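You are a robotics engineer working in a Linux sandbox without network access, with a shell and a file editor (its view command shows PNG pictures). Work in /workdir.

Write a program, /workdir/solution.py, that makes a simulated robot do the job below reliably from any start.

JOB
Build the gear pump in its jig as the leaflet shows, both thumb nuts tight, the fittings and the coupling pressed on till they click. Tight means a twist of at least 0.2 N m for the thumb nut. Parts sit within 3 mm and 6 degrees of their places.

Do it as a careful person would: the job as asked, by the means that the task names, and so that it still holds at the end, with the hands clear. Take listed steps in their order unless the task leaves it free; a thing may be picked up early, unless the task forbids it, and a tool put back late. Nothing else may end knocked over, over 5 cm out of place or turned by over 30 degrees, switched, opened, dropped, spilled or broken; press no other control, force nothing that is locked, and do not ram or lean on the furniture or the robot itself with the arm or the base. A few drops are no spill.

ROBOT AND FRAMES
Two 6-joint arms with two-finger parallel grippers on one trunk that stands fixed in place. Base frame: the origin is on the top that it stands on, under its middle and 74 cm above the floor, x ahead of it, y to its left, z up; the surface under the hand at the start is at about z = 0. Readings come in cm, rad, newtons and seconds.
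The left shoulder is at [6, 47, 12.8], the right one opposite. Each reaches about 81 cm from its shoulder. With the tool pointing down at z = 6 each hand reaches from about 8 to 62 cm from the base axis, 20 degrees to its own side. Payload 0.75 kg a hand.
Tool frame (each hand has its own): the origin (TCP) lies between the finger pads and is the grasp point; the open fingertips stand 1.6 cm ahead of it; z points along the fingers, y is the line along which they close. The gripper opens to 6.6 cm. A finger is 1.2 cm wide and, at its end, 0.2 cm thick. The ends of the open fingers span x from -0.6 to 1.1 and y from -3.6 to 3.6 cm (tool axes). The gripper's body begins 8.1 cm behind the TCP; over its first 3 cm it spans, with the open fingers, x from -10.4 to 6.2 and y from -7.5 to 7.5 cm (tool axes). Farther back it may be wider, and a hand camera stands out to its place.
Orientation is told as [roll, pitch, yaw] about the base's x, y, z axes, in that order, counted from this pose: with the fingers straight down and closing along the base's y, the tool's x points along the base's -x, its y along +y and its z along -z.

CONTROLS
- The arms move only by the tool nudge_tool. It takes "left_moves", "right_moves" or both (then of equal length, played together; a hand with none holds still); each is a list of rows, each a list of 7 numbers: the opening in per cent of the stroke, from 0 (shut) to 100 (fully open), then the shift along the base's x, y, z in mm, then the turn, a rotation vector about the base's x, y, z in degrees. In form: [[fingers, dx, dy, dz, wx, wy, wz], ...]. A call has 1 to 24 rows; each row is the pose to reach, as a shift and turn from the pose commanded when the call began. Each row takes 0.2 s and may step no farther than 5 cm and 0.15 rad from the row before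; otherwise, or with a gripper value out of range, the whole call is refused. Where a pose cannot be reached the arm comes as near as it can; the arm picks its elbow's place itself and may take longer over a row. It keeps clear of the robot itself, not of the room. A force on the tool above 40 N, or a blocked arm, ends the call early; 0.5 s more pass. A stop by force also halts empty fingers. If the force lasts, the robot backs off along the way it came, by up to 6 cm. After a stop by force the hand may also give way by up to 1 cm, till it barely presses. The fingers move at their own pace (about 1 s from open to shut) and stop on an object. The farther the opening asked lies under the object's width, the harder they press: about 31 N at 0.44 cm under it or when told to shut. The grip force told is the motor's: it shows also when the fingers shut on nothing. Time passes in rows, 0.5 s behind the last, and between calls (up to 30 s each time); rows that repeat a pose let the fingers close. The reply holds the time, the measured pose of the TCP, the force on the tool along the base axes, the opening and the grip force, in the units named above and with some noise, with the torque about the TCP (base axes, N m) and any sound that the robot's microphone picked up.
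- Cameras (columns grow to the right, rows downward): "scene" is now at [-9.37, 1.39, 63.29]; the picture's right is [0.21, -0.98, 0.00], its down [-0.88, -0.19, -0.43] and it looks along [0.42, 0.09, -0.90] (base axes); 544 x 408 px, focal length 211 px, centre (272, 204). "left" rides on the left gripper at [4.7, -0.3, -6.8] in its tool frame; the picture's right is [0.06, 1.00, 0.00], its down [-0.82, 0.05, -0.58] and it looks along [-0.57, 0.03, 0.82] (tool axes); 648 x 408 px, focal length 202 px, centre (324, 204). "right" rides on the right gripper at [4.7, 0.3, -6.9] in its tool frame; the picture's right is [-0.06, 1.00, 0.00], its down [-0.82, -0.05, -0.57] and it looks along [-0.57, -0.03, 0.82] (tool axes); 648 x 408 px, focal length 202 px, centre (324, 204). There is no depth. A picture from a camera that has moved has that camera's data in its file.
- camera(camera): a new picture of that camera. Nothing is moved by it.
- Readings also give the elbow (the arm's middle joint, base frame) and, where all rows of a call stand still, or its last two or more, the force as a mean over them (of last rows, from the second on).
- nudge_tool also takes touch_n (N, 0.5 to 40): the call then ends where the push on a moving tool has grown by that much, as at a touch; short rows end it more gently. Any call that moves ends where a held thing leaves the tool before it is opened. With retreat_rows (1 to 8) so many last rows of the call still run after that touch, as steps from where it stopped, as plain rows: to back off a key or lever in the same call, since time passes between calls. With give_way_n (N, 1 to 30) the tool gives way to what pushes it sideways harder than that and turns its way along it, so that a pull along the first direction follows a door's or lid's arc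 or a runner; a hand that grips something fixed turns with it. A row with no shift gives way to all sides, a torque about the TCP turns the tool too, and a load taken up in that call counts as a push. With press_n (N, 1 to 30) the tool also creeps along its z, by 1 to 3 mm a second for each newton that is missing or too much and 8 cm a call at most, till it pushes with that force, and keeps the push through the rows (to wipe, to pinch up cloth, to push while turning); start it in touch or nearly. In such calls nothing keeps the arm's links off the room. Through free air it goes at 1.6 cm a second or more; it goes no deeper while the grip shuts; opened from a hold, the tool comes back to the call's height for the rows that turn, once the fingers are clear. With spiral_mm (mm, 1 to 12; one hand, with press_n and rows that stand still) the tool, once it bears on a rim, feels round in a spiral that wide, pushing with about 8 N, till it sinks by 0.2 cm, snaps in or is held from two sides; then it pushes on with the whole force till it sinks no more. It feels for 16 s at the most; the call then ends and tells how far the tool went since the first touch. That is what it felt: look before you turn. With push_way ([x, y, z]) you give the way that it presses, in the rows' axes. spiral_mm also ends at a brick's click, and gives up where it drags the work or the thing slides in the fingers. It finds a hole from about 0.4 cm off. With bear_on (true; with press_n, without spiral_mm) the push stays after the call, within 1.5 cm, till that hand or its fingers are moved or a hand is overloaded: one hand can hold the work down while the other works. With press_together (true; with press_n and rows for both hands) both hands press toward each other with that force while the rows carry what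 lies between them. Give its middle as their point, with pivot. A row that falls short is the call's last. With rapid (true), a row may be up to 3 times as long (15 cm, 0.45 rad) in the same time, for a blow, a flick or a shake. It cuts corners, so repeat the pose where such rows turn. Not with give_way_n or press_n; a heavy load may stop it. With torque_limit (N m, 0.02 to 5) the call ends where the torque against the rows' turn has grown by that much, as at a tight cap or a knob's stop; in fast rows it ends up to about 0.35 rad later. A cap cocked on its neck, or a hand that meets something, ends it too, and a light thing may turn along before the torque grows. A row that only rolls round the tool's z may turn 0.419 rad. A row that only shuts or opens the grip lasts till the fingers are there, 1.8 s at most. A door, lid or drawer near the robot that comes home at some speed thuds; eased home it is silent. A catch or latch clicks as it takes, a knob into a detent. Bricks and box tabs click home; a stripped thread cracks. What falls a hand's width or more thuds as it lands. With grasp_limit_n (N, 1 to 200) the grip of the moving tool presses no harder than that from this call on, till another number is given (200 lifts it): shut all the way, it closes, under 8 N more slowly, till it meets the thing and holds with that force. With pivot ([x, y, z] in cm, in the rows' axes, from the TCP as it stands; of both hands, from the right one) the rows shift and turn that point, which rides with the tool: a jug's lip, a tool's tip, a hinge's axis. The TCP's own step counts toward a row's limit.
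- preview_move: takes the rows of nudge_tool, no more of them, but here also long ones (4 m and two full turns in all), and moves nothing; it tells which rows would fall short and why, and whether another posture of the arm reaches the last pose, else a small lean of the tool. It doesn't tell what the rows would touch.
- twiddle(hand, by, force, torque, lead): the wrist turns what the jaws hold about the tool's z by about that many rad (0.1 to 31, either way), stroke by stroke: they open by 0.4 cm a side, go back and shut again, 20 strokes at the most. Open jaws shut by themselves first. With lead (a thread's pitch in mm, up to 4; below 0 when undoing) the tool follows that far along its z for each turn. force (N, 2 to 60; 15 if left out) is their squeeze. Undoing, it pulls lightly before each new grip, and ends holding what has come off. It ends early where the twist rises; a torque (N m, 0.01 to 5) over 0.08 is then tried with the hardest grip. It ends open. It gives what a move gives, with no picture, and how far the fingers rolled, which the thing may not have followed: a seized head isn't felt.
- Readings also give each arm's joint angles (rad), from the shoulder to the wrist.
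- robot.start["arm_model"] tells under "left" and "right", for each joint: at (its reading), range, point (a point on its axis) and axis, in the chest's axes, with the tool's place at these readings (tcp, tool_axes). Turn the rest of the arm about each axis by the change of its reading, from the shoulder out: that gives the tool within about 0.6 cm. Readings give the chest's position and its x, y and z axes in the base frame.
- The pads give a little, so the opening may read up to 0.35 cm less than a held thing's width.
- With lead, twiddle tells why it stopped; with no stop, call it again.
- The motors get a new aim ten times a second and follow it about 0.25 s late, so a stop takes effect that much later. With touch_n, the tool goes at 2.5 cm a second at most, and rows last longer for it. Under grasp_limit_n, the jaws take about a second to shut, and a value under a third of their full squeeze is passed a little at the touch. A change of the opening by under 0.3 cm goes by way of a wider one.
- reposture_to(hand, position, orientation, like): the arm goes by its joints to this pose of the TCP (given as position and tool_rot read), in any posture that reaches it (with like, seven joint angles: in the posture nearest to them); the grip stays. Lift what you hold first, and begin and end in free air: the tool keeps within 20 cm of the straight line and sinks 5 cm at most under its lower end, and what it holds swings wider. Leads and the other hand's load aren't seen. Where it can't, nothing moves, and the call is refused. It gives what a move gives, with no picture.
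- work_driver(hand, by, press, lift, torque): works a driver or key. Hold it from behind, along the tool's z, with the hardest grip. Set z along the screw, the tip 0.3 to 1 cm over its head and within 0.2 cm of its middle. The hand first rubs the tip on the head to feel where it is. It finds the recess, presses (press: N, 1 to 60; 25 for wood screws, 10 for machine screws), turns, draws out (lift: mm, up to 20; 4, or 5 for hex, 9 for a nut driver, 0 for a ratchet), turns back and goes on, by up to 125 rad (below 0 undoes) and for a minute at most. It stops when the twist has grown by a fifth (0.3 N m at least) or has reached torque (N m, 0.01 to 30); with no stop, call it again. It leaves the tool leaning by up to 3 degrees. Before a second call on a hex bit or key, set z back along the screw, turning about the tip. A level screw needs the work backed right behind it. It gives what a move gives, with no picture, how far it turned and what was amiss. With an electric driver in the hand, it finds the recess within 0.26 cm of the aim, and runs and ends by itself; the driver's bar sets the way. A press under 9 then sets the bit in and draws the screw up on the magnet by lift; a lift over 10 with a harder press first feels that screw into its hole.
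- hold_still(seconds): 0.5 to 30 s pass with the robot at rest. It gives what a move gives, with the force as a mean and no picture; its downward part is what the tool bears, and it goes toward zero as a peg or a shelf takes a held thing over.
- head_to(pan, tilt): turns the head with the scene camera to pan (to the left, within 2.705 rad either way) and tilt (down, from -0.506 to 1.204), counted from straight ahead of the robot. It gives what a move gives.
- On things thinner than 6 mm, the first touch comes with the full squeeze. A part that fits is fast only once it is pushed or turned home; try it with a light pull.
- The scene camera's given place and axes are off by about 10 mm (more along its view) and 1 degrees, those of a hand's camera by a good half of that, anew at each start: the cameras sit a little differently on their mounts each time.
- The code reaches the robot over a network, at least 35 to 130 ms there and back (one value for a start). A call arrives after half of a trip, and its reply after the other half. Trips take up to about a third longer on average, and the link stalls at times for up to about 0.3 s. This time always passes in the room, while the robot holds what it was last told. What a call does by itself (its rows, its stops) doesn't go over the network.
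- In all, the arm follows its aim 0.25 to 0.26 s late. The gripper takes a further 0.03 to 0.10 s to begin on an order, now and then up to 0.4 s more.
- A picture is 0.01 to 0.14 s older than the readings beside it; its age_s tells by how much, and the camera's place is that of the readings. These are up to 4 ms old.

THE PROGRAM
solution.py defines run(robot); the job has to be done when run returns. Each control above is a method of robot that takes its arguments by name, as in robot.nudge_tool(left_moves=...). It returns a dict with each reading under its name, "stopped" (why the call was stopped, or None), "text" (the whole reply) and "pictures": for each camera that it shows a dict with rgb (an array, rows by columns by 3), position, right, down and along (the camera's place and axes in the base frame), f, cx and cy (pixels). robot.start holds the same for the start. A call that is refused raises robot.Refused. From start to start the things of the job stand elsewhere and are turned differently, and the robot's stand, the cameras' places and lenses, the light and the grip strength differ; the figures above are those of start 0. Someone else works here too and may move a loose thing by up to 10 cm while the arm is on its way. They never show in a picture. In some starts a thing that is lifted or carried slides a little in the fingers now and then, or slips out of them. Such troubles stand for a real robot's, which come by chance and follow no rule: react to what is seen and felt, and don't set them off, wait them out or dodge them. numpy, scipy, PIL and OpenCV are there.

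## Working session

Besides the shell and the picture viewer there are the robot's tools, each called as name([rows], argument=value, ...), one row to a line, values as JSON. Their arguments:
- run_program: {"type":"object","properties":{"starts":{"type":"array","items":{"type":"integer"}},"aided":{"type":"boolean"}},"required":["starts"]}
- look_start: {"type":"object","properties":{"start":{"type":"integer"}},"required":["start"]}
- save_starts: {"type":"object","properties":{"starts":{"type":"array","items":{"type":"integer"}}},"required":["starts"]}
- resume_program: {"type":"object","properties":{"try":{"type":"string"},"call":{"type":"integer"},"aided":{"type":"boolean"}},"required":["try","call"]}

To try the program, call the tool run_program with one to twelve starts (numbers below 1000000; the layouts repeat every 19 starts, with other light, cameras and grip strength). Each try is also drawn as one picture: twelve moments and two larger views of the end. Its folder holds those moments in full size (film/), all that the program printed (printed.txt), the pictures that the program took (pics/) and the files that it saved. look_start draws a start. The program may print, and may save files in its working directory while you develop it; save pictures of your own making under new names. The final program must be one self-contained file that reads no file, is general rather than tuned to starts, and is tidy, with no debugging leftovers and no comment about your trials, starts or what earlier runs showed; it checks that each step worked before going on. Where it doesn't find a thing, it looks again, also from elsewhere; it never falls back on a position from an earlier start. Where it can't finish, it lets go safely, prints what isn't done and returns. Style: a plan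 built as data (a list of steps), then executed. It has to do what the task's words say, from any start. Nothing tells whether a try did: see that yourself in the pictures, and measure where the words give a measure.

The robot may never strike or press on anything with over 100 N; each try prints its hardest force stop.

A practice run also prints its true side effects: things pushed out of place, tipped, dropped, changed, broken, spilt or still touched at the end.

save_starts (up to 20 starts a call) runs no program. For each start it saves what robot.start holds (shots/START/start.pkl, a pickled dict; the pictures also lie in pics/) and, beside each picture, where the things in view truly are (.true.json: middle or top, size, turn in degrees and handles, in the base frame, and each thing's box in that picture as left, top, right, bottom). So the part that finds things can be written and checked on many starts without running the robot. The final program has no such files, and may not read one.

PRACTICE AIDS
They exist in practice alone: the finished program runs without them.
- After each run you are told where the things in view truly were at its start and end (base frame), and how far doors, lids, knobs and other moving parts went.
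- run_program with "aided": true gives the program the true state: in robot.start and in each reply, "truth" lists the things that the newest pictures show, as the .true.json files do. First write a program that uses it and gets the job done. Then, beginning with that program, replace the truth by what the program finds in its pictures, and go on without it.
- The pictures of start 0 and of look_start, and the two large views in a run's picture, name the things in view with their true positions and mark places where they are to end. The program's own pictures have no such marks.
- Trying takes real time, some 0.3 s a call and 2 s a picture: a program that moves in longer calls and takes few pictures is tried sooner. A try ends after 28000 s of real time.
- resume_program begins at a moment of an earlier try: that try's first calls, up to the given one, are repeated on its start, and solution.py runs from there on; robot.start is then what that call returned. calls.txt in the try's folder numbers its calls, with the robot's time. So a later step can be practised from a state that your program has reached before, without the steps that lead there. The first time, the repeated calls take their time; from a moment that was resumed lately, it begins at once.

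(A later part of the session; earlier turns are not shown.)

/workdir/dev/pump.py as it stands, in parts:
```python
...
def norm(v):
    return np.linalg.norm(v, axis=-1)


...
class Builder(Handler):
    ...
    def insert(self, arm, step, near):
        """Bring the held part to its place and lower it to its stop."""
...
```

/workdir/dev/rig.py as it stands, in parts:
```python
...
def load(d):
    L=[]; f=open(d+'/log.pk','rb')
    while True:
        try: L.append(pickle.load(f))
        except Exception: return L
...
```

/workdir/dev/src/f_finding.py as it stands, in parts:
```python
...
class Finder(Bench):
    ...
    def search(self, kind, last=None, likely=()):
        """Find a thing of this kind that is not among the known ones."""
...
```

```bash
cd /workdir; cat dev/harness.py dev/rig.py dev/surv.py dev/fake.py dev/sheet.py dev/replay.py dev/build.py tmp/sub.py
```

```text
"""Development harness: logging, checkpoints, overlays."""
import sys,os,pickle,time,traceback,resource; sys.path.insert(0,'/workdir/dev')
os.environ.setdefault('OPENBLAS_NUM_THREADS','1')
import pump, rig
from pump import *
from rig import say
cv2.setNumThreads(1)
PINCH=np.array([0.3,0,1.55])
MM=np.array([10,10,10,57.3,57.3,57.3])
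def f(v): return '['+' '.join('%.1f'%x for x in np.ravel(v))+']'
KINDS={'idler axle':AXLE,'dowel':DOWEL,'drive gear':DRIVE_GEAR,'idler gear':IDLER_GEAR,'gear housing':HOUSING,'pump cover':COVER,'small washer':WASHER,'flanged bush':BUSH,'thumb nut':NUT,'inlet fitting':INLET,'outlet fitting':OUTLET,'drive coupling':COUPLING,'shaft block':SHAFT_BLOCK,'fitting block':FITTING_BLOCK,'ribbed rest':REST}
NAME={id(k.shape):k.name for k in KINDS.values()}
class S: robot=None; nfit=0; draw=True; b=None; quiet=0; views=None; seen={}
def overlay(v,shape,T,label,others=(),pad=10):
    S.nfit+=1
    pts=shape.outline(origin(inv(T)@v.camera))[0]; w=carry(T,pts); px=v.project(w); ok=v.sees(w,others)
    ins=v.inside(px)
    if not ins.any() or not S.draw: return
    lo,hi=px[ins].min(0),px[ins].max(0); u=np.round((lo+hi)/2); r=int(max(hi-lo)*.6)+pad
    im=cv2.resize(cv2.getRectSubPix(v.rgb[:,:,::-1].copy(),(2*r,2*r),tuple(u+.5)),(380,380),interpolation=cv2.INTER_CUBIC)
    for q,o in zip(px,ok): cv2.circle(im,tuple(np.round(((q-u-.5+r)*190/r-.5)).astype(int).tolist()),1 if o else 0,(0,255,0) if o else (0,0,255),-1)
    im=im[::-1,::-1].copy(); cv2.putText(im,f'{S.nfit} '+label,(4,16),0,0.55,(0,255,255),1); os.makedirs('fits',exist_ok=True); cv2.imwrite('fits/%03d.jpg'%S.nfit,im,[1,92])
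def wrap(cls,name,after,before=None):
    g=getattr(cls,name)
    def w(*a,**k):
        if before: before(*a,**k)
        r=g(*a,**k); after(r,*a,**k); return r
    setattr(cls,name,w)
def base_true():
    if not hasattr(S,'base'):
        ts=[t for t in [*getattr(S.robot,'seen',{}).values(),*rig.all_truth(rig.start_no()).values()] if t['name']=='pump base']
        if not ts: return origin(S.b.jig)
        S.base=np.array(ts[0]['centre'])
    return S.base
def vs(kind,T):
    """Believed against true."""
    c=carry(T,kind.middle[None])[0]+(base_true()-origin(S.b.jig))*[1,1,0]
    ts=[t for t in getattr(S.robot,'now',[]) if KINDS.get(t['name']) is kind]
    if not ts: return 'true ?'
    t=min(ts,key=lambda t:norm(c-t['centre']))
    return f"err {f(10*(c-t['centre']))} tilt {57.3*tilt(T):.0f}/{t['tilt']}"
def install(robot):
    S.robot=robot
    wrap(Bench,'__init__',lambda r,b,*a: setattr(S,'b',b))
    def onfit(r,views,shape,expected,cov,start=None,reaches=None,others=()):
        if sys._getframe(2).f_code.co_name=='recognise': return
        n=NAME.get(id(shape),'jig' if shape.solids else 'fingers')
        overlay(views[-1],shape,r.pose,f'{n} {r.support:.2f}',others)
        say(f'  #{S.nfit} c{robot.n} fit {n} {f(gap(expected,r.pose)*MM)} sup {r.support:.2f} n{r.count}')
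    def onrec(r,views,kind,expected,cov,others=()):
        if S.quiet: return
        overlay(views[-1],kind.shape,r.pose,f'{kind.name} {r.merit:.2f}',others)
        who=sys._getframe(2); who=(who.f_back if who.f_code.co_name=='<genexpr>' else who); who=(who.f_back if who.f_code.co_name=='best_of' else who).f_code.co_name
        say(f'  #{S.nfit} c{robot.n} {who} {kind.name} {f(gap(expected,r.pose)*MM)} n{r.count} merit {r.merit:.2f} {vs(kind,r.pose)}')
    wrap(pump,'fit',onfit); wrap(pump,'recognise',onrec)
    wrap(Finder,'close_ups',lambda r,*a: setattr(S,'views',r))
    def oninspect(r,b,kind,place,span,likely):
        S.quiet=0
        for v in S.views: overlay(v,kind.shape,r.pose,f'{kind.name} {r.merit:.2f}',b.obstacles(),30)
        say(f'  #{S.nfit} c{robot.n} INSPECT {kind.name} at {f(place)} -> {f(origin(r.pose))} merit {r.merit:.2f} sup {r.support:.2f} n{r.count} {vs(kind,r.pose)} cpu {time.process_time():.0f}')
    def preinspect(b,*a):
        S.quiet=1; S.last=pickled((b,a))
    wrap(Finder,'inspect',oninspect,preinspect)
    def onups(r,b,*a):
        os.makedirs('insp',exist_ok=True)
        open(f'insp/{robot.n}.pk','wb').write(pickled((S.last,[(dict(rgb=v.rgb,f=v.focal,cx=v.centre[0]+.5,cy=v.centre[1]+.5),v.camera,v.blockers) for v in r],getattr(robot,'now',[]))))
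    wrap(Finder,'close_ups',onups)
    wrap(Arm,'settle',lambda r,a,*x,**k: say(f'  c{robot.n} settle {f(r*MM)}'))
    wrap(Arm,'line',lambda r,a,goal,*x,**k: (not r) and say(f'  c{robot.n} line {f(gap(goal@pose(PINCH),a.tool@pose(PINCH))*MM)} z {origin(a.tool@pose(PINCH))[2]:.2f} F {f(a.reply[a.side+"_wrist_force"])} w {a.opening} CUT'))
    wrap(Arm,'set_opening',lambda r,a,w,**k: w==0 and say(f'  c{robot.n} shut -> {a.opening} {a.reply[a.side+"_finger_force"]}N'))
    wrap(Builder,'accept',lambda r,b,thing,step: b.offset(thing,step)[0]<1.5 and (say('  accept',r,'%.2f %.2f'%b.offset(thing,step)),tell(b,thing.kind)))
    wrap(Builder,'screw_on',lambda r,b,arm: say('  SCREWED',r,'%.1f'%b.turned,arm.heard))
    def ontight(r,b,arm): say('  TIGHTEN',r,' '.join('%.3f:%.2f'%x for x in S.tw)); S.tw=None
    S.tw=None
    wrap(Builder,'tighten',ontight,lambda b,arm: setattr(S,'tw',[(arm.joints[5],arm.reply[arm.side+'_ft_torque'][2])]))
    wrap(Arm,'shove',lambda r,a,c: S.tw and S.tw.append((a.joints[5],a.reply[a.side+'_ft_torque'][2])))
    wrap(Builder,'press_home',lambda r,b,arm: say('  PRESSED',r,arm.heard,f(arm.reply[arm.side+'_wrist_force'])))
    def ontake(r,a,reply):
        extra={k:v for k,v in reply.items() if not k.startswith(('left_','right_','chest','head','right joints','left joints')) and not k.startswith('stopped in') and k not in('t','text','pictures','truth','arm_model','stops so far') and v}
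        if extra: say(f'  c{robot.n} !',str(extra)[:170])
    wrap(Arm,'take',ontake)
    def onhold(h,b,thing,*a,**k):
        if sys._getframe(2).f_code.co_name in('grasp','attempt'): say('  hold',thing.kind.name,f(origin(h.start)),'->',f(origin(h.goal)),h.arm and h.arm.side,round(float(h.strain),1),'leans',round(float(180-57.3*tilt(h.take))),round(float(180-57.3*tilt(h.put))),'yaws',round(float(57.3*heading(h.take))),round(float(57.3*heading(h.put))))
    wrap(Handler,'best_hold',onhold); wrap(Handler,'next_hold',onhold)
    wrap(Arm,'lower',lambda r,a,goal,p,*x,**k: say(f'  c{robot.n} lower {f(gap(goal@pose(p),a.tool@pose(p))*MM)} z {origin(a.tool@pose(p))[2]:.2f} F {f(a.reply[a.side+"_wrist_force"])} w {a.opening}'))

    wrap(Builder,'carry_out',lambda *a: None,lambda b,step: save(b,f'{PLAN.index(step) if step in PLAN else "?"} {step.kind.name}'))
    def onrecover(b,step,trouble):
        say(f'TROUBLE c{robot.n}',trouble); save(b,'recover')
        if not isinstance(trouble,Trouble): say(''.join(traceback.format_exception(trouble)))
    wrap(Builder,'recover',lambda *a: None,onrecover)
    wrap(Builder,'stand_down',lambda r,b: (robot.camera(camera='scene'),save(b,'end'),say('rss',resource.getrusage(0).ru_maxrss//1000)))
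    for name in('survey','carry_out'):
        def guard(g):
            def w(*a):
                try: return g(*a)
                except Exception: say('FATAL',traceback.format_exc()); raise
            return w
        setattr(Builder,name,guard(getattr(Builder,name)))
class Saver(pickle.Pickler):
    def persistent_id(s,o):
        if o is S.robot: return 'robot'
        if o is ROUGH: return 'rough'
        if isinstance(o,Kind): return 'k:'+o.name
class Loader(pickle.Unpickler):
    def persistent_load(s,i): return S.robot if i=='robot' else ROUGH if i=='rough' else next(k for k in [*KINDS.values(),LEAFLET,CARTON,STAND] if 'k:'+k.name==i)
def pickled(o):
    import io; s=io.BytesIO(); Saver(s).dump(o); return s.getvalue()
def unpickled(d):
    import io; return Loader(io.BytesIO(d)).load()
def save(b,tag):
    os.makedirs('ck',exist_ok=True); Saver(open(f'ck/{S.robot.n}.pk','wb')).dump((b,tag)); say(f'== c{S.robot.n} {tag} t {max(a.reply["t"] for a in b.arms):.0f} cpu {time.process_time():.0f} {time.strftime("%H:%M")}')
def restore(path): return Loader(open(path,'rb')).load()
def tell(b,kind):
    base=base_true()
    for t in getattr(S.robot,'now',[]):
        if KINDS.get(t['name']) is kind and norm(np.array(t['centre'][:2])-base[:2])<8: say('  TRUTH',t['name'],f(np.array(t['centre'][:2])-base[:2]),'z',t['foot_top_z'],'yaw',t['yaw'],'tilt',t['tilt'])
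def main(robot):
    robot=rig.Proxy(robot); install(robot); pump.run(robot)
"""Logging proxy for development."""
import pickle,time,sys,os,numpy as np
class Proxy:
    def __init__(s,robot):
        s._r=robot; s.start=robot.start; s.Refused=robot.Refused; s.seen={}; s.n=0; s.f=open('log.pk','wb'); s.tag=''
        s._note(robot.start); pickle.dump(('start',{},robot.start,''),s.f)
    def _note(s,r):
        if r.get('truth'):
            s.now=r['truth']
            for t in s.now: s.seen[(t['name'],round(t['centre'][0]),round(t['centre'][1]))]=t
    def __getattr__(s,name):
        fn=getattr(s._r,name)
        def call(**kw):
            s.n+=1
            w=time.time(); r=fn(**kw); s._note(r); s.last=r; s.tag=(w,time.time())
            pickle.dump((name,kw,r,s.tag),s.f); s.f.flush()
            return r
        return call
def load(d):
    L=[]; f=open(d+'/log.pk','rb')
    while True:
        try: L.append(pickle.load(f))
        except Exception: return L
LOG=None
def say(*a,**k):
    global LOG
    if LOG is None: LOG=open('dbg.txt','w')
    print(*a,file=LOG,flush=True,**k)
np.set_printoptions(precision=2,suppress=True,linewidth=200)
def start_no():
    return int(os.path.basename(os.getcwd()).split('start')[1])
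def all_truth(n):
    import json; th={}
    for c in ['scene','right','left']:
        for t in json.load(open(f'/workdir/shots/{n%19}/pics/000_{c}.true.json'))['things']: th[(t['name'],round(t['centre'][0]),round(t['centre'][1]))]=t
    return th
"""Offline access to the recorded surveys."""
import sys,os,glob; sys.path.insert(0,'/workdir/dev')
from harness import *
RUNS=sorted(glob.glob('/workdir/runs/*/survey.pk'))
class Dummy:
    class Refused(Exception): pass
    n=0
S.robot=Dummy()
def survey(k,looks=12):
    b,rec,n,(sp,sc),truth=unpickled(open(RUNS[k],'rb').read())
    arms={a.side:a for a in b.arms}; views=[]
    for side,q,op,p in rec[:n+looks]:
        a=arms[side]; T=a.tool_at(q); v=View(p,T@a.mount,[(fingers(op),T)]); v.joints=q; views.append(v)
    base=[t for t in truth if t['name']=='pump base'][0]['centre']; shift=(origin(b.jig)-base)*[1,1,0]
    for t in truth: t['at']=np.array(t['centre'])+shift
    b.furniture=[(MAST,pose())]+[(ARM_FOOT,pose(a.shoulder*[1,1,0])) for a in b.arms]
    return b,views,View(sp,sc),truth
def named(truth,name): return [t for t in truth if t['name']==name]
def draw(v,segs,scale=2,col=(0,255,0)):
    im=cv2.resize(v.rgb[:,:,::-1],None,fx=scale,fy=scale,interpolation=cv2.INTER_CUBIC)
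    for P in segs:
        ok=carry(inv(v.camera),P)[:,2]>1
        for q in v.project(P[ok]): cv2.circle(im,tuple(np.round((q+.5)*scale-.5).astype(int).tolist()),1,col,-1)
    return im
"""A kinematic stand-in to smoke-test code paths offline: arms follow exactly, pictures come from a logged run."""
import sys,os; sys.path.insert(0,'/workdir/dev')
from harness import *
class Fake:
    class Refused(Exception): pass
    def __init__(s,run):
        s.L=rig.load('/workdir/runs/'+run); s.start=s.L[0][2]; s.n=0; s.t=0
        s.arms={h:Arm(s,h) for h in('left','right')}; s.T={h:a.told.copy() for h,a in s.arms.items()}; s.w={h:6.6 for h in s.arms}; s.held=None
    def reply(s):
        r=dict(s.start,stopped=None,t=s.t); r.pop('pictures')
        for h,T in s.T.items():
            r[h+'_position']=list(origin(T)); r[h+'_tool_rot']=list(Rotation.from_matrix((T@DOWN)[:3,:3]).as_euler('xyz')); r[h+'_gripper_width']=s.w[h]
        return r
    def nudge_tool(s,**k):
        for h in s.T:
            rows=k.get(h+'_moves')
            if rows:
                assert len(rows)<=24; R=np.array(rows); P=np.r_[s.T[h][None],moved(s.T[h],np.c_[R[:,1:4]/10,np.radians(R[:,4:])])]
                g=gap(P[:-1],P[1:]); m=3 if k.get('rapid') else 1
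                assert norm(g[:,:3]).max()<=5*m and norm(g[:,3:]).max()<=.15*m,g
                s.T[h]=P[-1]; s.w[h]=max(rows[-1][0]*.066,s.held or 0) ; s.t+=.5+.2*len(rows)
        return s.reply()
    def reposture_to(s,**k): return s.reply()
    head_to=reposture_to
    def camera(s,camera):
        p=dict(s.start['pictures'][camera])
        if camera!='scene':
            C=s.T[camera]@s.arms[camera].told_mount; p.update(position=origin(C),right=C[:3,0],down=C[:3,1],along=C[:3,2])
        return {'pictures':{camera:p}}
def staged(run,ck):
    os.makedirs('/workdir/tmp/fk_'+run.split('_')[1],exist_ok=True); os.chdir('/workdir/tmp/fk_'+run.split('_')[1])
    fake=Fake(run); robot=rig.Proxy(fake); install(robot)
    b,_=restore(f'/workdir/runs/{run}/ck/{ck}.pk'); S.b=b; b.random=np.random.default_rng(0)
    for a in b.arms: a.offsets=[np.zeros(6)]; a.take(fake.reply()); a.lose_aim()
    return b,fake
import sys,cv2,numpy as np,glob,os
ims=[]; d=None
for a in sys.argv[1:]:
    if '_' in a: d='/workdir/runs/'+a; continue
    lo,hi=(a.split('-')*2)[:2]
    for k in range(int(lo),int(hi)+1):
        p=f'{d}/fits/{k:03d}.jpg'
        if os.path.exists(p): ims.append(cv2.imread(p))
n=min(5,len(ims))
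while len(ims)%n: ims.append(ims[0]*0)
cv2.imwrite('/workdir/tmp/a.png',np.vstack([np.hstack(ims[i:i+n]) for i in range(0,len(ims),n)]))
"""Run a try's solution.py against its logged replies: python dev/replay.py RUN [patch.py]"""
import sys,os,pickle; sys.path.insert(0,'/workdir/dev')
import rig
run=sys.argv[1]; L=rig.load('/workdir/runs/'+run)
class Fake:
    class Refused(Exception): pass
    start=L[0][2]; n=0
    def __getattr__(s,name):
        def call(**kw):
            Fake.n+=1
            if Fake.n>=len(L) or L[Fake.n][0]!=name: raise SystemExit(f'diverged at {Fake.n}')
            return L[Fake.n][2]
        return call
os.makedirs('/workdir/tmp/rp_'+run.split('_')[1],exist_ok=True); os.chdir('/workdir/tmp/rp_'+run.split('_')[1])
g={'__name__':'solution'}; exec(open(f'/workdir/runs/{run}/solution.py').read(),g)
if len(sys.argv)>2: exec(open(sys.argv[2]).read(),g)
g['run'](Fake())
import glob
src=''.join(open(f).read() for f in sorted(glob.glob('/workdir/dev/src/*.py')))
open('/workdir/dev/pump.py','w').write(src)
def sub(p,*pairs):
    p='/workdir/dev/src/'+p; s=open(p).read()
    for a,b in pairs:
        assert s.count(a)==1,(p,a,s.count(a))
        s=s.replace(a,b)
    open(p,'w').write(s)
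def cut(p,a,b,new):
    p='/workdir/dev/src/'+p; s=open(p).read()
    i=s.index(a); j=s.index(b,i) if b else len(s)
    open(p,'w').write(s[:i]+new+s[j:])
```

```bash
cd /workdir; python dev/build.py; for r in 0 4 12 17 10 6 8 11; do echo "=== $r"; grep -E "TROUBLE|FATAL|SCREWED|PRESSED" runs/026_start$r/dbg.txt | cut -c1-110 | head -24; done
```

```text
=== 0
TROUBLE c56 the idler axle is not where it was
TROUBLE c173 the idler axle was missed by the fingers
TROUBLE c191 the idler axle was missed by the fingers
TROUBLE c213 the idler axle was missed by the fingers
TROUBLE c236 the idler axle was missed by the fingers
TROUBLE c275 the idler axle was missed by the fingers
TROUBLE c313 the idler axle was missed by the fingers
TROUBLE c353 the idler axle was missed by the fingers
TROUBLE c375 the idler axle was missed by the fingers
FATAL Traceback (most recent call last):
=== 4
TROUBLE c186 the drive gear is not where it was
TROUBLE c212 the right arm was stopped on its way
TROUBLE c289 the left arm was stopped on its way
TROUBLE c605 row 3 steps farther than a row can; nothing moved
TROUBLE c673 the thumb nut lies where no hand can take it
TROUBLE c680 the thumb nut lies where no hand can take it
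TROUBLE c687 the thumb nut lies where no hand can take it
TROUBLE c694 the thumb nut lies where no hand can take it
TROUBLE c701 the thumb nut lies where no hand can take it
TROUBLE c708 the thumb nut lies where no hand can take it
TROUBLE c716 the thumb nut lies where no hand can take it
TROUBLE c724 the thumb nut lies where no hand can take it
TROUBLE c733 the thumb nut lies where no hand can take it
FATAL Traceback (most recent call last):
=== 12
TROUBLE c344 row 3 steps farther than a row can; nothing moved
TROUBLE c470 the thumb nut lies where no hand can take it
TROUBLE c478 the thumb nut lies where no hand can take it
TROUBLE c484 the thumb nut lies where no hand can take it
TROUBLE c490 the thumb nut lies where no hand can take it
TROUBLE c498 the thumb nut lies where no hand can take it
TROUBLE c506 the thumb nut lies where no hand can take it
TROUBLE c514 the thumb nut lies where no hand can take it
TROUBLE c521 the thumb nut lies where no hand can take it
TROUBLE c529 the thumb nut lies where no hand can take it
FATAL Traceback (most recent call last):
=== 17
TROUBLE c56 the idler axle is not where it was
TROUBLE c187 the dowel is not seen in its seat
TROUBLE c308 the dowel does not go in
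TROUBLE c616 the thumb nut lies where no hand can take it
TROUBLE c623 the thumb nut lies where no hand can take it
TROUBLE c631 the thumb nut lies where no hand can take it
TROUBLE c639 the thumb nut lies where no hand can take it
TROUBLE c646 the thumb nut lies where no hand can take it
TROUBLE c653 the thumb nut lies where no hand can take it
TROUBLE c660 the thumb nut lies where no hand can take it
TROUBLE c668 the thumb nut lies where no hand can take it
TROUBLE c676 the thumb nut lies where no hand can take it
FATAL Traceback (most recent call last):
=== 10
TROUBLE c131 the idler axle does not go in
TROUBLE c153 the idler axle was missed by the fingers
TROUBLE c261 the idler axle does not go in
TROUBLE c276 the idler axle is not where it was
TROUBLE c313 the idler axle is not where it was
TROUBLE c686 the thumb nut is not where it was
  SCREWED True 30.3 
  SCREWED True 30.6 
  PRESSED True snap [-5.8 -11.0 1.0]
  PRESSED True snap [-4.9 -11.3 0.3]
  PRESSED True snap [-1.8 -0.8 8.3]
=== 6
TROUBLE c58 the idler axle is not where it was
TROUBLE c66 the idler axle lies where no hand can take it
TROUBLE c75 the idler axle lies where no hand can take it
TROUBLE c84 the idler axle lies where no hand can take it
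TROUBLE c109 the idler axle lies where no hand can take it
TROUBLE c118 the idler axle lies where no hand can take it
TROUBLE c144 the idler axle lies where no hand can take it
TROUBLE c174 the idler axle lies where no hand can take it
TROUBLE c181 the idler axle lies where no hand can take it
FATAL Traceback (most recent call last):
=== 8
TROUBLE c51 the idler axle lies where no hand can take it
TROUBLE c59 the idler axle lies where no hand can take it
TROUBLE c84 the idler axle lies where no hand can take it
TROUBLE c92 the idler axle lies where no hand can take it
TROUBLE c119 the idler axle lies where no hand can take it
TROUBLE c127 the idler axle lies where no hand can take it
TROUBLE c137 the idler axle lies where no hand can take it
TROUBLE c144 the idler axle lies where no hand can take it
TROUBLE c169 the idler axle lies where no hand can take it
FATAL Traceback (most recent call last):
=== 11
TROUBLE c402 the thumb nut lies where no hand can take it
TROUBLE c408 the thumb nut lies where no hand can take it
TROUBLE c415 the thumb nut lies where no hand can take it
TROUBLE c423 the thumb nut lies where no hand can take it
TROUBLE c430 the thumb nut lies where no hand can take it
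TROUBLE c437 the thumb nut lies where no hand can take it
TROUBLE c445 the thumb nut lies where no hand can take it
TROUBLE c452 the thumb nut lies where no hand can take it
TROUBLE c460 the thumb nut lies where no hand can take it
FATAL Traceback (most recent call last):
```

```bash
cd /workdir; grep -n -B3 -A22 "TROUBLE" runs/026_start4/dbg.txt | cut -c1-200 | head -70
```

```text
135-  #69 c186 measure drive gear [-30.8 -2.9 -0.2 0.0 -0.0 0.1] n173 merit 0.41 err [-386.6 -9.5 -0.2] tilt 0/0
136-  #70 c186 measure drive gear [-32.8 2.3 -0.0 -0.0 -0.0 -1.4] n168 merit 0.39 err [-388.5 -4.3 -0.0] tilt 0/0
137-  #71 c186 measure drive gear [-27.6 0.2 0.0 -0.0 -0.1 -4.6] n171 merit 0.39 err [-383.4 -6.4 0.0] tilt 0/0
138:TROUBLE c186 the drive gear is not where it was
139-== c186 recover t 279 cpu 36 03:55
140-  #74 c193 INSPECT drive gear at [-5.0 -6.2 3.1] -> [-3.6 -2.4 5.0] merit 0.55 sup 0.22 n75 err [-322.0 16.7 -0.0] tilt 127/0 cpu 50
141-  spot drive gear 0.24 [-5.8 -2.5 0.0] 0
142-  c212 ! {'right hand out of reach, approached as far as the arm can': "row 3 (row 3: the arm would meet the robot's body; short by 1.8 cm and 0.035 rad)"}
143:TROUBLE c212 the right arm was stopped on its way
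144-== c212 recover t 361 cpu 53 03:57
145-  #75 c239 fit jig [-4.1 -19.3 9.4 -0.1 -0.9 0.3] sup 0.94 n370
146-  spot housing 0.84 [32.0 17.5 0.0] 164
147-  spot cover 0.75 [55.0 25.0 0.0] 108
148-  spot shaft block 0.98 [14.5 5.0 0.0] 68
149-  spot fitting block 0.99 [26.5 -28.5 0.0] 92
150-  spot ribbed rest 0.83 [22.0 -12.5 0.0] 80
151-  spot thumb nut 0.77 [48.8 0.5 0.0] 0
152-  spot thumb nut 0.68 [33.0 -21.5 0.0] 0
153-  spot coupling 0.82 [45.2 -12.5 0.0] 0
154-  spot idler gear 0.88 [15.5 -13.2 0.0] 0
155-  spot bush 0.91 [25.2 3.2 0.0] 0
156-  spot inlet fitting 0.95 [49.0 -34.5 0.0] 0
157-  spot outlet fitting 0.90 [40.2 -27.5 0.0] 0
158-  spot drive gear 0.54 [60.5 13.5 0.0] 0
159-  #78 c247 INSPECT drive gear at [60.5 13.5 0.0] -> [62.0 14.7 5.3] merit 0.64 sup 0.28 n179 err [295.2 200.0 -1.7] tilt 141/0 cpu 73
160-  spot drive gear 0.49 [55.5 13.2 0.0] 0
161-  #81 c254 INSPECT drive gear at [55.5 13.2 0.0] -> [57.5 13.7 6.0] merit 0.80 sup 0.59 n175 err [255.0 192.8 1.4] tilt 154/0 cpu 85
162-  spot drive gear 0.27 [-5.8 13.0 0.0] 0
163-  #84 c261 INSPECT drive gear at [-5.8 13.0 0.0] -> [-7.8 17.9 1.5] merit 0.36 sup 0.19 n314 err [-383.2 204.1 -16.3] tilt 90/0 cpu 97
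164-  #85 c288 fit jig [-4.1 -19.3 9.5 -0.1 -0.9 0.3] sup 0.94 n370
165-  spot housing 0.77 [31.5 17.5 0.0] 164
--
176-  spot outlet fitting 0.88 [40.5 -27.8 0.0] 0
177-  spot drive gear 0.54 [-5.8 5.5 0.0] 0
178-  c289 ! {'left hand out of reach, approached as far as the arm can': "row 19 (row 19: the arm would meet the robot's body; short by 1.6 cm and 0.017 rad)"}
179:TROUBLE c289 the left arm was stopped on its way
180-== c289 recover t 569 cpu 103 04:01
181-  #86 c315 fit jig [-4.1 -19.3 9.5 -0.1 -0.9 0.3] sup 0.94 n370
182-  spot housing 0.89 [32.0 17.5 0.0] -16
183-  spot cover 0.74 [55.0 25.0 0.0] 108
184-  spot shaft block 0.97 [14.5 5.0 0.0] 68
185-  spot fitting block 0.99 [26.5 -28.5 0.0] 92
186-  spot ribbed rest 0.80 [22.0 -12.0 0.0] 80
187-  spot thumb nut 0.93 [33.0 -21.5 0.0] 0
188-  spot thumb nut 0.86 [49.0 0.8 0.0] 0
189-  spot coupling 0.88 [45.5 -12.2 0.0] 0
190-  spot idler gear 0.87 [15.5 -13.0 0.0] 0
191-  spot bush 0.88 [25.2 3.2 0.0] 0
192-  spot inlet fitting 0.85 [49.0 -34.2 0.0] 0
193-  spot outlet fitting 0.90 [40.5 -27.5 0.0] 0
194-  spot drive gear 0.44 [-5.8 24.8 0.0] 0
195-  #89 c322 INSPECT drive gear at [-5.8 24.8 0.0] -> [-8.8 21.6 2.3] merit 0.38 sup 0.16 n305 err [-387.4 301.5 -14.4] tilt 103/0 cpu 121
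196-  spot drive gear 0.42 [-5.5 12.2 0.0] 0
197-  #92 c328 INSPECT drive gear at [-5.5 12.2 0.0] -> [-10.1 10.1 3.0] merit 0.48 sup 0.10 n457 err [-375.6 157.4 0.5] tilt 87/0 cpu 135
198-  spot drive gear 0.40 [30.0 -5.8 0.0] 0
199-  #95 c335 INSPECT drive gear at [30.0 -5.8 0.0] -> [30.5 -5.6 0.0] merit 1.16 sup 0.90 n474 err [-0.8 0.2 0.5] tilt 0/0 cpu 149
200-  hold drive gear [30.5 -5.6 0.0] -> [37.0 -4.4 1.9] right 0.2 leans 0 0 yaws 172 -180
201-  #96 c338 measure drive gear [0.2 -0.4 -0.2 0.2 0.0 0.0] n177 merit 1.35 err [-0.6 -0.3 0.3] tilt 0/0
--
379-  #186 c604 measure_held washer [0.6 0.7 -0.1 0.8 -0.1 0.1] n61 merit 0.74 err [3.0 3.2 8.9] tilt 12/22
380-  #187 c604 measure_held washer [1.3 1.0 -8.9 2.0 -3.4 -0.5] n51 merit 1.10 err [3.7 3.5 0.1] tilt 15/22
381-  #188 c604 fit jig [-0.3 0.4 0.9 0.5 0.5 0.2] sup 0.84 n440
382:TROUBLE c605 row 3 steps farther than a row can; nothing moved
383-== c605 recover t 1029 cpu 171 04:13
384-Traceback (most recent call last):
385-  File "/workdir/dev/pump.py", line 1752, in carry_out
386-    if self.attempt(step):
387-       ~~~~~~~~~~~~^^^^^^
388-  File "/workdir/dev/pump.py", line 1723, in attempt
389-    self.insert(arm, step, hold.put)
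```

```bash
cd /workdir; sed -n 362,420p runs/026_start4/dbg.txt | cut -c1-200; echo; grep -n -B16 -A30 "TROUBLE c344" runs/026_start12/dbg.txt | cut -c1-200
```

```text
  #175 c572 measure_held washer [4.6 4.1 4.6 -2.3 1.8 0.1] n57 merit 0.70 err [4.8 4.1 3.1] tilt 3/1
  #176 c572 fit jig [-1.1 -0.2 0.8 -0.7 0.5 0.0] sup 0.73 n348
  c574 settle [-0.1 0.4 -18.5 -0.4 -0.3 0.3]
  c580 lower [1.3 1.3 5.3 0.9 0.5 -0.2] z 6.93 F [-2.5 -3.2 6.5] w 1.9
  #177 c583 measure_held washer [-0.3 -0.3 0.4 0.7 -0.8 0.0] n57 merit 0.49 err [4.3 4.0 3.4] tilt 0/15
  #178 c583 measure_held washer [0.6 0.8 1.6 -19.2 18.5 1.1] n61 merit 0.72 err [5.6 5.6 4.5] tilt 27/15
  #179 c583 fit jig [-0.9 -0.4 0.5 0.6 0.4 -0.0] sup 0.78 n358
  c585 lower [-14.4 -14.5 22.1 0.9 -0.2 0.3] z 9.40 F [8.0 8.1 -3.6] w 1.9
  #180 c586 measure_held washer [-0.4 -0.3 0.2 0.3 -0.7 0.4] n61 merit 0.28 err [4.2 4.1 8.2] tilt 1/41
  #181 c586 measure_held washer [0.4 -0.1 11.9 -14.7 16.5 -1.6] n42 merit 0.75 err [5.4 4.7 19.8] tilt 23/41
  #182 c586 fit jig [0.0 0.2 0.5 0.3 0.6 0.0] sup 0.87 n473
  c589 settle [0.1 -0.5 -53.9 -1.3 1.5 -0.1]
  c600 lower [-0.2 0.8 22.4 -0.8 -0.9 -1.0] z 8.51 F [-5.7 -7.5 7.2] w 1.91
  #183 c603 measure_held washer [0.1 0.1 0.2 0.0 -0.3 0.2] n42 merit 0.28 err [1.2 1.3 21.4] tilt 6/22
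  #184 c603 measure_held washer [1.5 1.6 -12.2 12.6 -12.1 0.4] n61 merit 0.72 err [2.4 2.5 9.1] tilt 11/22
  #185 c603 fit jig [-0.3 0.4 0.9 0.5 0.5 0.1] sup 0.78 n451
  c603 lower [1.8 2.8 0.2 9.6 -9.2 0.3] z 7.26 F [-9.5 -3.5 8.1] w 1.91
  #186 c604 measure_held washer [0.6 0.7 -0.1 0.8 -0.1 0.1] n61 merit 0.74 err [3.0 3.2 8.9] tilt 12/22
  #187 c604 measure_held washer [1.3 1.0 -8.9 2.0 -3.4 -0.5] n51 merit 1.10 err [3.7 3.5 0.1] tilt 15/22
  #188 c604 fit jig [-0.3 0.4 0.9 0.5 0.5 0.2] sup 0.84 n440
TROUBLE c605 row 3 steps farther than a row can; nothing moved
== c605 recover t 1029 cpu 171 04:13
Traceback (most recent call last):
  File "/workdir/dev/pump.py", line 1752, in carry_out
    if self.attempt(step):
       ~~~~~~~~~~~~^^^^^^
  File "/workdir/dev/pump.py", line 1723, in attempt
    self.insert(arm, step, hold.put)
    ~~~~~~~~~~~^^^^^^^^^^^^^^^^^^^^^
  File "/workdir/dev/pump.py", line 1631, in insert
    arm.settle(target, foot)
    ~~~~~~~~~~^^^^^^^^^^^^^^
  File "/workdir/dev/harness.py", line 27, in w
    r=g(*a,**k); after(r,*a,**k); return r
  File "/workdir/dev/pump.py", line 854, in settle
    self.trim(goal, point, within)
    ~~~~~~~~~^^^^^^^^^^^^^^^^^^^^^
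  File "/workdir/dev/pump.py", line 846, in trim
    return self.follow(self.joints + np.outer(shares, steps[np.argmin(cost)]))
           ~~~~~~~~~~~^^^^^^^^^^^^^^^^^^^^^^^^^^^^^^^^^^^^^^^^^^^^^^^^^^^^^^^^
  File "/workdir/dev/pump.py", line 813, in follow
    return all(self.send(np.array(aims[first:first + 24]), **options) for first in range(1, len(aims), 24))
  File "/workdir/dev/pump.py", line 813, in <genexpr>
    return all(self.send(np.array(aims[first:first + 24]), **options) for first in range(1, len(aims), 24))
               ~~~~~~~~~^^^^^^^^^^^^^^^^^^^^^^^^^^^^^^^^^^^^^^^^^^^^^
  File "/workdir/dev/pump.py", line 794, in send
    self.take(self.robot.nudge_tool(**{self.side + "_moves": rows}, **options))
              ~~~~~~~~~~~~~~~~~~~~~^^^^^^^^^^^^^^^^^^^^^^^^^^^^^^^^^^^^^^^^^^^
  File "/workdir/dev/rig.py", line 13, in call
    w=time.time(); r=fn(**kw); s._note(r); s.last=r; s.tag=(w,time.time())
                     ~~^^^^^^
Refused: row 3 steps farther than a row can; nothing moved

  #189 c609 measure_held washer [-1.2 -0.5 -0.9 0.6 0.9 -0.2] n50 merit 1.34 err [-6.5 -4.0 -2.7] tilt 0/6

240-  #118 c325 measure_held washer [-2.9 -1.7 0.7 14.4 -24.6 -0.5] n55 merit 0.87 err [-4.6 -2.6 -0.7] tilt 29/4
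241-  #119 c325 fit jig [-0.2 0.4 -1.7 0.8 0.4 0.2] sup 0.38 n493
242-  c327 lower [0.2 -1.4 -2.2 0.2 1.2 0.1] z 6.98 F [-7.9 -12.6 -1.1] w 1.88
243-  #120 c328 measure_held washer [-0.0 -0.0 0.0 -0.4 0.7 -0.0] n59 merit 0.76 err [-0.8 -0.6 -0.8] tilt 2/4
244-  #121 c328 measure_held washer [-3.8 -2.2 2.7 5.5 -8.8 0.6] n59 merit 0.80 err [-4.8 -2.9 1.9] tilt 10/4
245-  #122 c328 fit jig [-0.1 0.1 -1.7 0.9 -0.2 0.1] sup 0.56 n460
246-  c331 settle [0.6 -0.9 -13.3 0.6 -2.2 -0.1]
247-  c334 lower [0.3 0.0 0.6 -0.7 1.9 0.1] z 6.22 F [4.7 8.1 12.8] w 1.88
248-  c336 lower [0.1 0.2 7.7 0.4 -0.4 -0.2] z 6.23 F [2.1 3.8 10.1] w 1.88
249-  #123 c339 measure_held washer [0.0 0.1 0.0 -0.2 0.2 0.1] n58 merit 0.64 err [-1.1 -0.1 -0.3] tilt 1/2
250-  #124 c339 measure_held washer [-4.5 -2.4 -2.8 13.8 -23.4 1.6] n52 merit 0.71 err [-6.1 -2.9 -3.3] tilt 28/2
251-  #125 c339 fit jig [-0.2 0.4 -1.0 0.5 0.7 0.0] sup 0.48 n496
252-  c341 lower [-0.7 -0.3 -2.4 -0.7 -0.8 -0.2] z 6.91 F [-7.5 -12.7 -0.8] w 1.88
253-  #126 c342 measure_held washer [-0.1 -0.0 -0.1 -0.1 0.1 -0.1] n57 merit 0.59 err [-0.5 -0.8 -0.9] tilt 0/2
254-  #127 c342 measure_held washer [-7.3 -4.2 4.2 11.7 -20.5 -0.4] n61 merit 0.86 err [-8.2 -5.3 3.3] tilt 24/2
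255-  #128 c342 fit jig [0.1 0.0 -1.7 0.7 0.2 0.1] sup 0.57 n449
256:TROUBLE c344 row 3 steps farther than a row can; nothing moved
257-== c344 recover t 519 cpu 51 04:01
258-Traceback (most recent call last):
259-  File "/workdir/dev/pump.py", line 1752, in carry_out
260-    if self.attempt(step):
261-       ~~~~~~~~~~~~^^^^^^
262-  File "/workdir/dev/pump.py", line 1723, in attempt
263-    self.insert(arm, step, hold.put)
264-    ~~~~~~~~~~~^^^^^^^^^^^^^^^^^^^^^
265-  File "/workdir/dev/pump.py", line 1631, in insert
266-    arm.settle(target, foot)
267-    ~~~~~~~~~~^^^^^^^^^^^^^^
268-  File "/workdir/dev/harness.py", line 27, in w
269-    r=g(*a,**k); after(r,*a,**k); return r
270-  File "/workdir/dev/pump.py", line 854, in settle
271-    self.trim(goal, point, within)
272-    ~~~~~~~~~^^^^^^^^^^^^^^^^^^^^^
273-  File "/workdir/dev/pump.py", line 846, in trim
274-    return self.follow(self.joints + np.outer(shares, steps[np.argmin(cost)]))
275-           ~~~~~~~~~~~^^^^^^^^^^^^^^^^^^^^^^^^^^^^^^^^^^^^^^^^^^^^^^^^^^^^^^^^
276-  File "/workdir/dev/pump.py", line 813, in follow
277-    return all(self.send(np.array(aims[first:first + 24]), **options) for first in range(1, len(aims), 24))
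278-  File "/workdir/dev/pump.py", line 813, in <genexpr>
279-    return all(self.send(np.array(aims[first:first + 24]), **options) for first in range(1, len(aims), 24))
280-               ~~~~~~~~~^^^^^^^^^^^^^^^^^^^^^^^^^^^^^^^^^^^^^^^^^^^^^
281-  File "/workdir/dev/pump.py", line 794, in send
282-    self.take(self.robot.nudge_tool(**{self.side + "_moves": rows}, **options))
283-              ~~~~~~~~~~~~~~~~~~~~~^^^^^^^^^^^^^^^^^^^^^^^^^^^^^^^^^^^^^^^^^^^
284-  File "/workdir/dev/rig.py", line 13, in call
285-    w=time.time(); r=fn(**kw); s._note(r); s.last=r; s.tag=(w,time.time())
286-                     ~~^^^^^^
```

```bash
cd /workdir; cat > tmp/mh.py <<'E'
import re,glob,sys
for d in sorted(glob.glob('runs/026_*')):
    L=[l for l in open(d+'/dbg.txt') if 'measure_held' in l and l.strip().startswith('#')]
    for a,b in zip(L[::2],L[1::2]):
        g=lambda l: re.search(r'c(\d+) measure_held (.*?) \[(.*?)\] n(\d+) merit ([-\d.]+) (.*)',l).groups()
        A,B=g(a),g(b)
        win=float(B[4])>float(A[4])+.12
        if win or float(A[4])<0.6: print(d[9:],A[0],A[1][:8],'F',A[4],A[5],'| S',B[4],B[5],'WIN' if win else '')
E
python tmp/mh.py; cat runs/026_*/dbg.txt | grep -c measure_held; cat runs/026_start4/solution.py; ls tmp/src_026
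```

```text
start10 64 idler ax F 0.35 err [-0.4 0.3 -1.7] tilt 1/1 | S 0.49 err [-0.9 -1.2 2.2] tilt 20/1 WIN
start10 67 idler ax F 0.05 err [-0.7 -2.2 1.9] tilt 0/19 | S 0.84 err [-1.5 -3.9 15.7] tilt 16/19 WIN
start10 79 idler ax F 0.27 err [-3.0 -7.8 14.5] tilt 2/34 | S 1.00 err [-3.7 -9.2 9.7] tilt 13/34 WIN
start10 82 idler ax F 0.32 err [-4.0 -7.0 11.6] tilt 2/22 | S 0.91 err [-4.5 -7.2 21.2] tilt 6/22 WIN
start10 95 idler ax F 0.89 err [-5.8 -10.9 12.4] tilt 2/75 | S 1.10 err [-7.5 -14.4 17.6] tilt 16/75 WIN
start10 107 idler ax F 0.20 err [-5.5 -11.8 17.4] tilt 1/80 | S 0.91 err [-6.3 -14.4 30.5] tilt 7/80 WIN
start10 112 idler ax F 0.22 err [-5.8 -10.9 30.8] tilt 0/79 | S 1.04 err [-7.7 -14.0 39.6] tilt 5/79 WIN
start10 134 idler ax F 0.37 err [-3.7 -12.4 42.1] tilt 0/79 | S 0.42 err [-4.4 -14.5 47.4] tilt 5/79 
start10 177 idler ax F 1.08 err [-1.6 0.9 0.1] tilt 1/180 | S 1.23 err [-0.5 0.7 0.1] tilt 3/180 WIN
start10 198 idler ax F 0.72 err [-0.9 0.2 -1.1] tilt 0/179 | S 0.91 err [-1.7 2.7 11.8] tilt 1/179 WIN
start10 203 idler ax F 0.59 err [-1.3 2.5 12.7] tilt 2/174 | S 0.97 err [-1.1 1.8 19.9] tilt 11/174 WIN
start10 216 idler ax F 0.67 err [-2.0 5.1 18.3] tilt 3/154 | S 0.93 err [-1.5 2.9 26.4] tilt 2/154 WIN
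start10 240 idler ax F 0.71 err [-2.5 5.7 18.8] tilt 0/100 | S 1.03 err [-2.6 5.7 25.9] tilt 11/100 WIN
start10 244 idler ax F 0.85 err [-4.6 10.1 23.6] tilt 2/88 | S 0.99 err [-4.7 9.5 33.0] tilt 2/88 WIN
start10 264 idler ax F 0.35 err [10.7 3.8 33.2] tilt 0/86 | S 0.34 err [10.9 3.8 36.2] tilt 8/86 
start10 300 idler ax F 1.20 err [-1.0 1.3 0.8] tilt 2/6 | S 1.41 err [-1.6 1.7 -2.7] tilt 7/6 WIN
start10 359 idler ax F 0.29 err [-0.3 -0.7 -0.6] tilt 1/179 | S 0.45 err [1.2 -2.7 -5.4] tilt 15/179 WIN
start10 363 idler ax F 0.53 err [2.9 -4.2 -4.6] tilt 1/164 | S 0.57 err [-2.0 0.7 0.5] tilt 26/164 
start10 455 drive ge F 0.49 err [-0.6 -0.6 -2.0] tilt 0/0 | S 0.51 err [-4.6 -16.4 -4.8] tilt 30/0 
start10 457 drive ge F 0.49 err [-0.1 -0.0 -2.3] tilt 1/1 | S 0.47 err [-3.6 -13.5 -9.5] tilt 33/1 
start11 337 washer F 0.48 err [0.7 -0.3 -0.6] tilt 0/0 | S 0.62 err [4.4 4.2 0.8] tilt 4/0 WIN
start11 339 washer F 0.24 err [3.2 4.1 0.7] tilt 9/1 | S 0.94 err [8.2 9.2 6.7] tilt 11/1 WIN
start11 353 washer F 0.68 err [6.8 7.6 8.0] tilt 3/34 | S 1.15 err [0.5 0.3 0.1] tilt 27/34 WIN
start12 65 idler ax F 0.53 err [-0.4 -0.9 -2.1] tilt 1/1 | S 0.47 err [-2.2 -2.2 0.2] tilt 24/1 
start12 68 idler ax F 0.37 err [-0.1 0.0 -1.8] tilt 0/1 | S 0.81 err [0.7 1.3 -0.5] tilt 14/1 WIN
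start12 81 idler ax F 0.26 err [0.2 2.1 1.7] tilt 1/15 | S 0.64 err [-1.2 -0.4 -6.3] tilt 29/15 WIN
start12 84 idler ax F 0.39 err [-2.1 -3.5 -5.5] tilt 4/14 | S 0.42 err [1.0 1.7 -1.1] tilt 24/14 
start12 342 washer F 0.59 err [-0.5 -0.8 -0.9] tilt 0/2 | S 0.86 err [-8.2 -5.3 3.3] tilt 24/2 WIN
start12 347 washer F 0.24 err [-5.2 -5.7 7.3] tilt 1/27 | S 1.45 err [-2.4 -3.2 -2.6] tilt 26/27 WIN
start12 406 washer F 0.48 err [-0.1 0.6 -2.1] tilt 1/1 | S 0.51 err [-2.6 -3.8 -5.3] tilt 1/1 
start17 118 idler ax F 0.24 err [-0.8 -1.3 -0.4] tilt 1/0 | S 0.39 err [-2.8 -2.9 -4.0] tilt 13/0 WIN
start17 150 dowel F 0.87 err [-0.8 -0.6 -0.6] tilt 1/1 | S 1.07 err [-1.6 1.5 -0.2] tilt 7/1 WIN
start17 152 dowel F 0.74 err [-0.9 1.9 -0.9] tilt 3/6 | S 1.03 err [-1.5 3.2 -0.5] tilt 6/6 WIN
start17 162 dowel F 0.60 err [-2.0 2.1 -1.8] tilt 1/13 | S 1.05 err [-0.9 -0.6 0.3] tilt 14/13 WIN
start17 165 dowel F 0.72 err [-0.3 -0.4 0.6] tilt 6/5 | S 0.95 err [-2.1 2.0 1.7] tilt 10/5 WIN
start17 232 dowel F 0.82 err [-0.1 0.3 0.5] tilt 1/179 | S 1.15 err [-1.2 2.3 1.1] tilt 6/179 WIN
start17 234 dowel F 0.79 err [-1.6 1.9 0.4] tilt 2/174 | S 1.02 err [-2.2 3.1 1.1] tilt 5/174 WIN
start17 244 dowel F 0.60 err [-2.0 3.8 0.6] tilt 1/170 | S 1.08 err [-0.8 1.0 1.5] tilt 12/170 WIN
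start17 247 dowel F 0.75 err [-0.5 0.3 1.9] tilt 4/176 | S 0.91 err [-2.3 2.5 3.6] tilt 8/176 WIN
start17 258 dowel F 0.65 err [-2.7 2.6 2.4] tilt 1/174 | S 0.88 err [-4.0 4.9 2.3] tilt 11/174 WIN
start17 262 dowel F 0.72 err [-3.3 5.0 -0.2] tilt 1/163 | S 0.95 err [-0.4 0.2 0.1] tilt 19/163 WIN
start17 284 dowel F 0.73 err [-0.7 -0.5 0.3] tilt 1/178 | S 0.99 err [-2.1 1.2 1.7] tilt 6/178 WIN
start17 296 dowel F 0.65 err [-2.7 1.7 2.4] tilt 1/175 | S 0.88 err [-4.4 3.9 3.5] tilt 9/175 WIN
start17 300 dowel F 0.62 err [-4.2 3.5 1.6] tilt 1/166 | S 0.80 err [-5.7 6.0 3.1] tilt 7/166 WIN
start17 312 dowel F 0.76 err [4.9 -5.2 -0.1] tilt 1/157 | S 1.19 err [0.7 0.6 0.5] tilt 24/157 WIN
start17 332 dowel F 0.73 err [-0.0 0.0 -0.6] tilt 1/179 | S 1.00 err [-1.2 2.1 -0.4] tilt 8/179 WIN
start17 334 dowel F 0.63 err [-1.1 1.6 -0.9] tilt 2/173 | S 0.90 err [-2.0 3.6 -0.3] tilt 7/173 WIN
start17 346 dowel F 0.56 err [-1.8 3.5 -1.4] tilt 1/166 | S 1.11 err [-0.4 0.1 -0.2] tilt 16/166 WIN
start17 409 drive ge F 0.56 err [-0.3 -0.9 -1.4] tilt 1/1 | S 0.42 err [-8.9 -14.4 -1.1] tilt 20/1 
start17 412 drive ge F 0.50 err [-0.1 -0.9 -2.1] tilt 1/1 | S 0.35 err [-6.5 -12.0 -7.2] tilt 22/1 
start17 571 washer F 0.58 err [-0.3 -0.5 -1.0] tilt 0/1 | S 0.65 err [-5.7 -8.7 -4.3] tilt 7/1 
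start17 573 washer F 0.45 err [0.3 0.3 -1.9] tilt 1/1 | S 0.43 err [-3.4 -6.2 -0.5] tilt 7/1 
start4 93 dowel F 0.86 err [-1.1 -0.1 -1.5] tilt 0/0 | S 1.06 err [-2.3 2.2 -0.8] tilt 8/0 WIN
start4 104 dowel F 0.60 err [-2.3 1.6 -0.7] tilt 1/7 | S 1.12 err [-1.1 -0.5 -0.1] tilt 9/7 WIN
start4 123 dowel F 0.66 err [-1.3 0.5 0.4] tilt 1/1 | S 0.97 err [-2.7 2.6 1.0] tilt 8/1 WIN
start4 125 dowel F 0.63 err [-2.3 2.6 0.5] tilt 2/7 | S 0.90 err [-3.1 4.5 1.2] tilt 8/7 WIN
start4 138 dowel F 0.69 err [-2.9 4.1 0.1] tilt 1/14 | S 0.99 err [-0.8 0.4 1.0] tilt 16/14 WIN
start4 141 dowel F 0.87 err [-0.5 -0.0 0.8] tilt 5/5 | S 1.01 err [-1.6 1.2 1.9] tilt 7/5 WIN
start4 572 washer F 0.56 err [0.4 0.0 -1.8] tilt 1/1 | S 0.70 err [4.8 4.1 3.1] tilt 3/1 WIN
start4 583 washer F 0.49 err [4.3 4.0 3.4] tilt 0/15 | S 0.72 err [5.6 5.6 4.5] tilt 27/15 WIN
start4 586 washer F 0.28 err [4.2 4.1 8.2] tilt 1/41 | S 0.75 err [5.4 4.7 19.8] tilt 23/41 WIN
start4 603 washer F 0.28 err [1.2 1.3 21.4] tilt 6/22 | S 0.72 err [2.4 2.5 9.1] tilt 11/22 WIN
start4 604 washer F 0.74 err [3.0 3.2 8.9] tilt 12/22 | S 1.10 err [3.7 3.5 0.1] tilt 15/22 WIN
start4 632 washer F 0.42 err [0.7 0.2 -1.7] tilt 0/0 | S 0.52 err [-5.0 -3.1 -1.7] tilt 5/0 
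370
import sys; sys.path.insert(0,'/workdir/dev')
import harness
def run(robot): harness.main(robot)
a_geometry.py
b_vision.py
c_parts.py
d_arm.py
e_bench.py
f_finding.py
g_handling.py
h_job.py
```

```bash
cd /workdir; cat > tmp/mv.py <<'E'
import sys,glob,pickle; sys.path.insert(0,'dev')
import numpy as np
np.set_printoptions(precision=1,suppress=True)
def it(d):
    f=open(d+'/log.pk','rb')
    while True:
        try: yield pickle.load(f)
        except Exception: return
for d in sorted(glob.glob('runs/02[4-8]_*')):
    import os
    if not os.path.exists(d+'/log.pk'): print(d,'nolog'); continue
    known={}; near=set(); pos={}; out=[]
    for n,(name,kw,r,tag) in enumerate(it(d)):
        for h in('left','right'):
            if h+'_position' in r:
                pos[h]=np.array(r[h+'_position'])
                for k,c in known.items():
                    if np.linalg.norm(pos[h]-c)<7: near.add(k)
        for t in r.get('truth') or []:
            key=t.get('id') or t['name']
            c=np.array(t['centre'])
            same=[k for k in known if k[0]==t['name']]
            k=min(same,key=lambda k:np.linalg.norm(known[k]-c),default=None)
            many=t['name'] in('dowel','small washer','thumb nut')
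            if k is None or (many and len(same)<2 and np.linalg.norm(known[k]-c)>1): k=(t['name'],len(same)); known[k]=c; continue
            if np.linalg.norm(known[k]-c)>0.5 and k not in near: out.append(f'c{n} t{r.get("t")} {k} {known[k]}->{c} tilt {t["tilt"]}')
            known[k]=c
    print(d,n,out[:4])
E
python tmp/mv.py
```

```text
runs/024_start1 314 []
runs/024_start2 137 []
runs/024_start3 457 []
runs/024_start5 283 []
runs/025_start3 1 []
runs/026_start0 395 []
runs/026_start10 971 []
runs/026_start11 470 []
runs/026_start12 537 []
runs/026_start15 57 []
runs/026_start17 687 []
runs/026_start18 309 ["c288 t716.8 ('drive gear', 0) [46.8  5.5  3.1]->[46.8  0.8  2.5] tilt 54"]
runs/026_start4 742 []
runs/026_start6 189 []
runs/026_start8 179 []
runs/027_start38 66 []
runs/027_start39 64 []
runs/027_start40 82 []
runs/027_start41 65 []
runs/027_start42 64 []
runs/027_start43 65 []
runs/027_start44 85 []
runs/027_start45 63 []
runs/027_start46 64 []
runs/027_start47 63 []
runs/028_start48 82 []
runs/028_start49 67 []
runs/028_start50 66 []
runs/028_start51 64 []
runs/028_start52 85 []
runs/028_start53 66 []
runs/028_start54 63 []
runs/028_start55 65 []
runs/028_start56 81 []
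```

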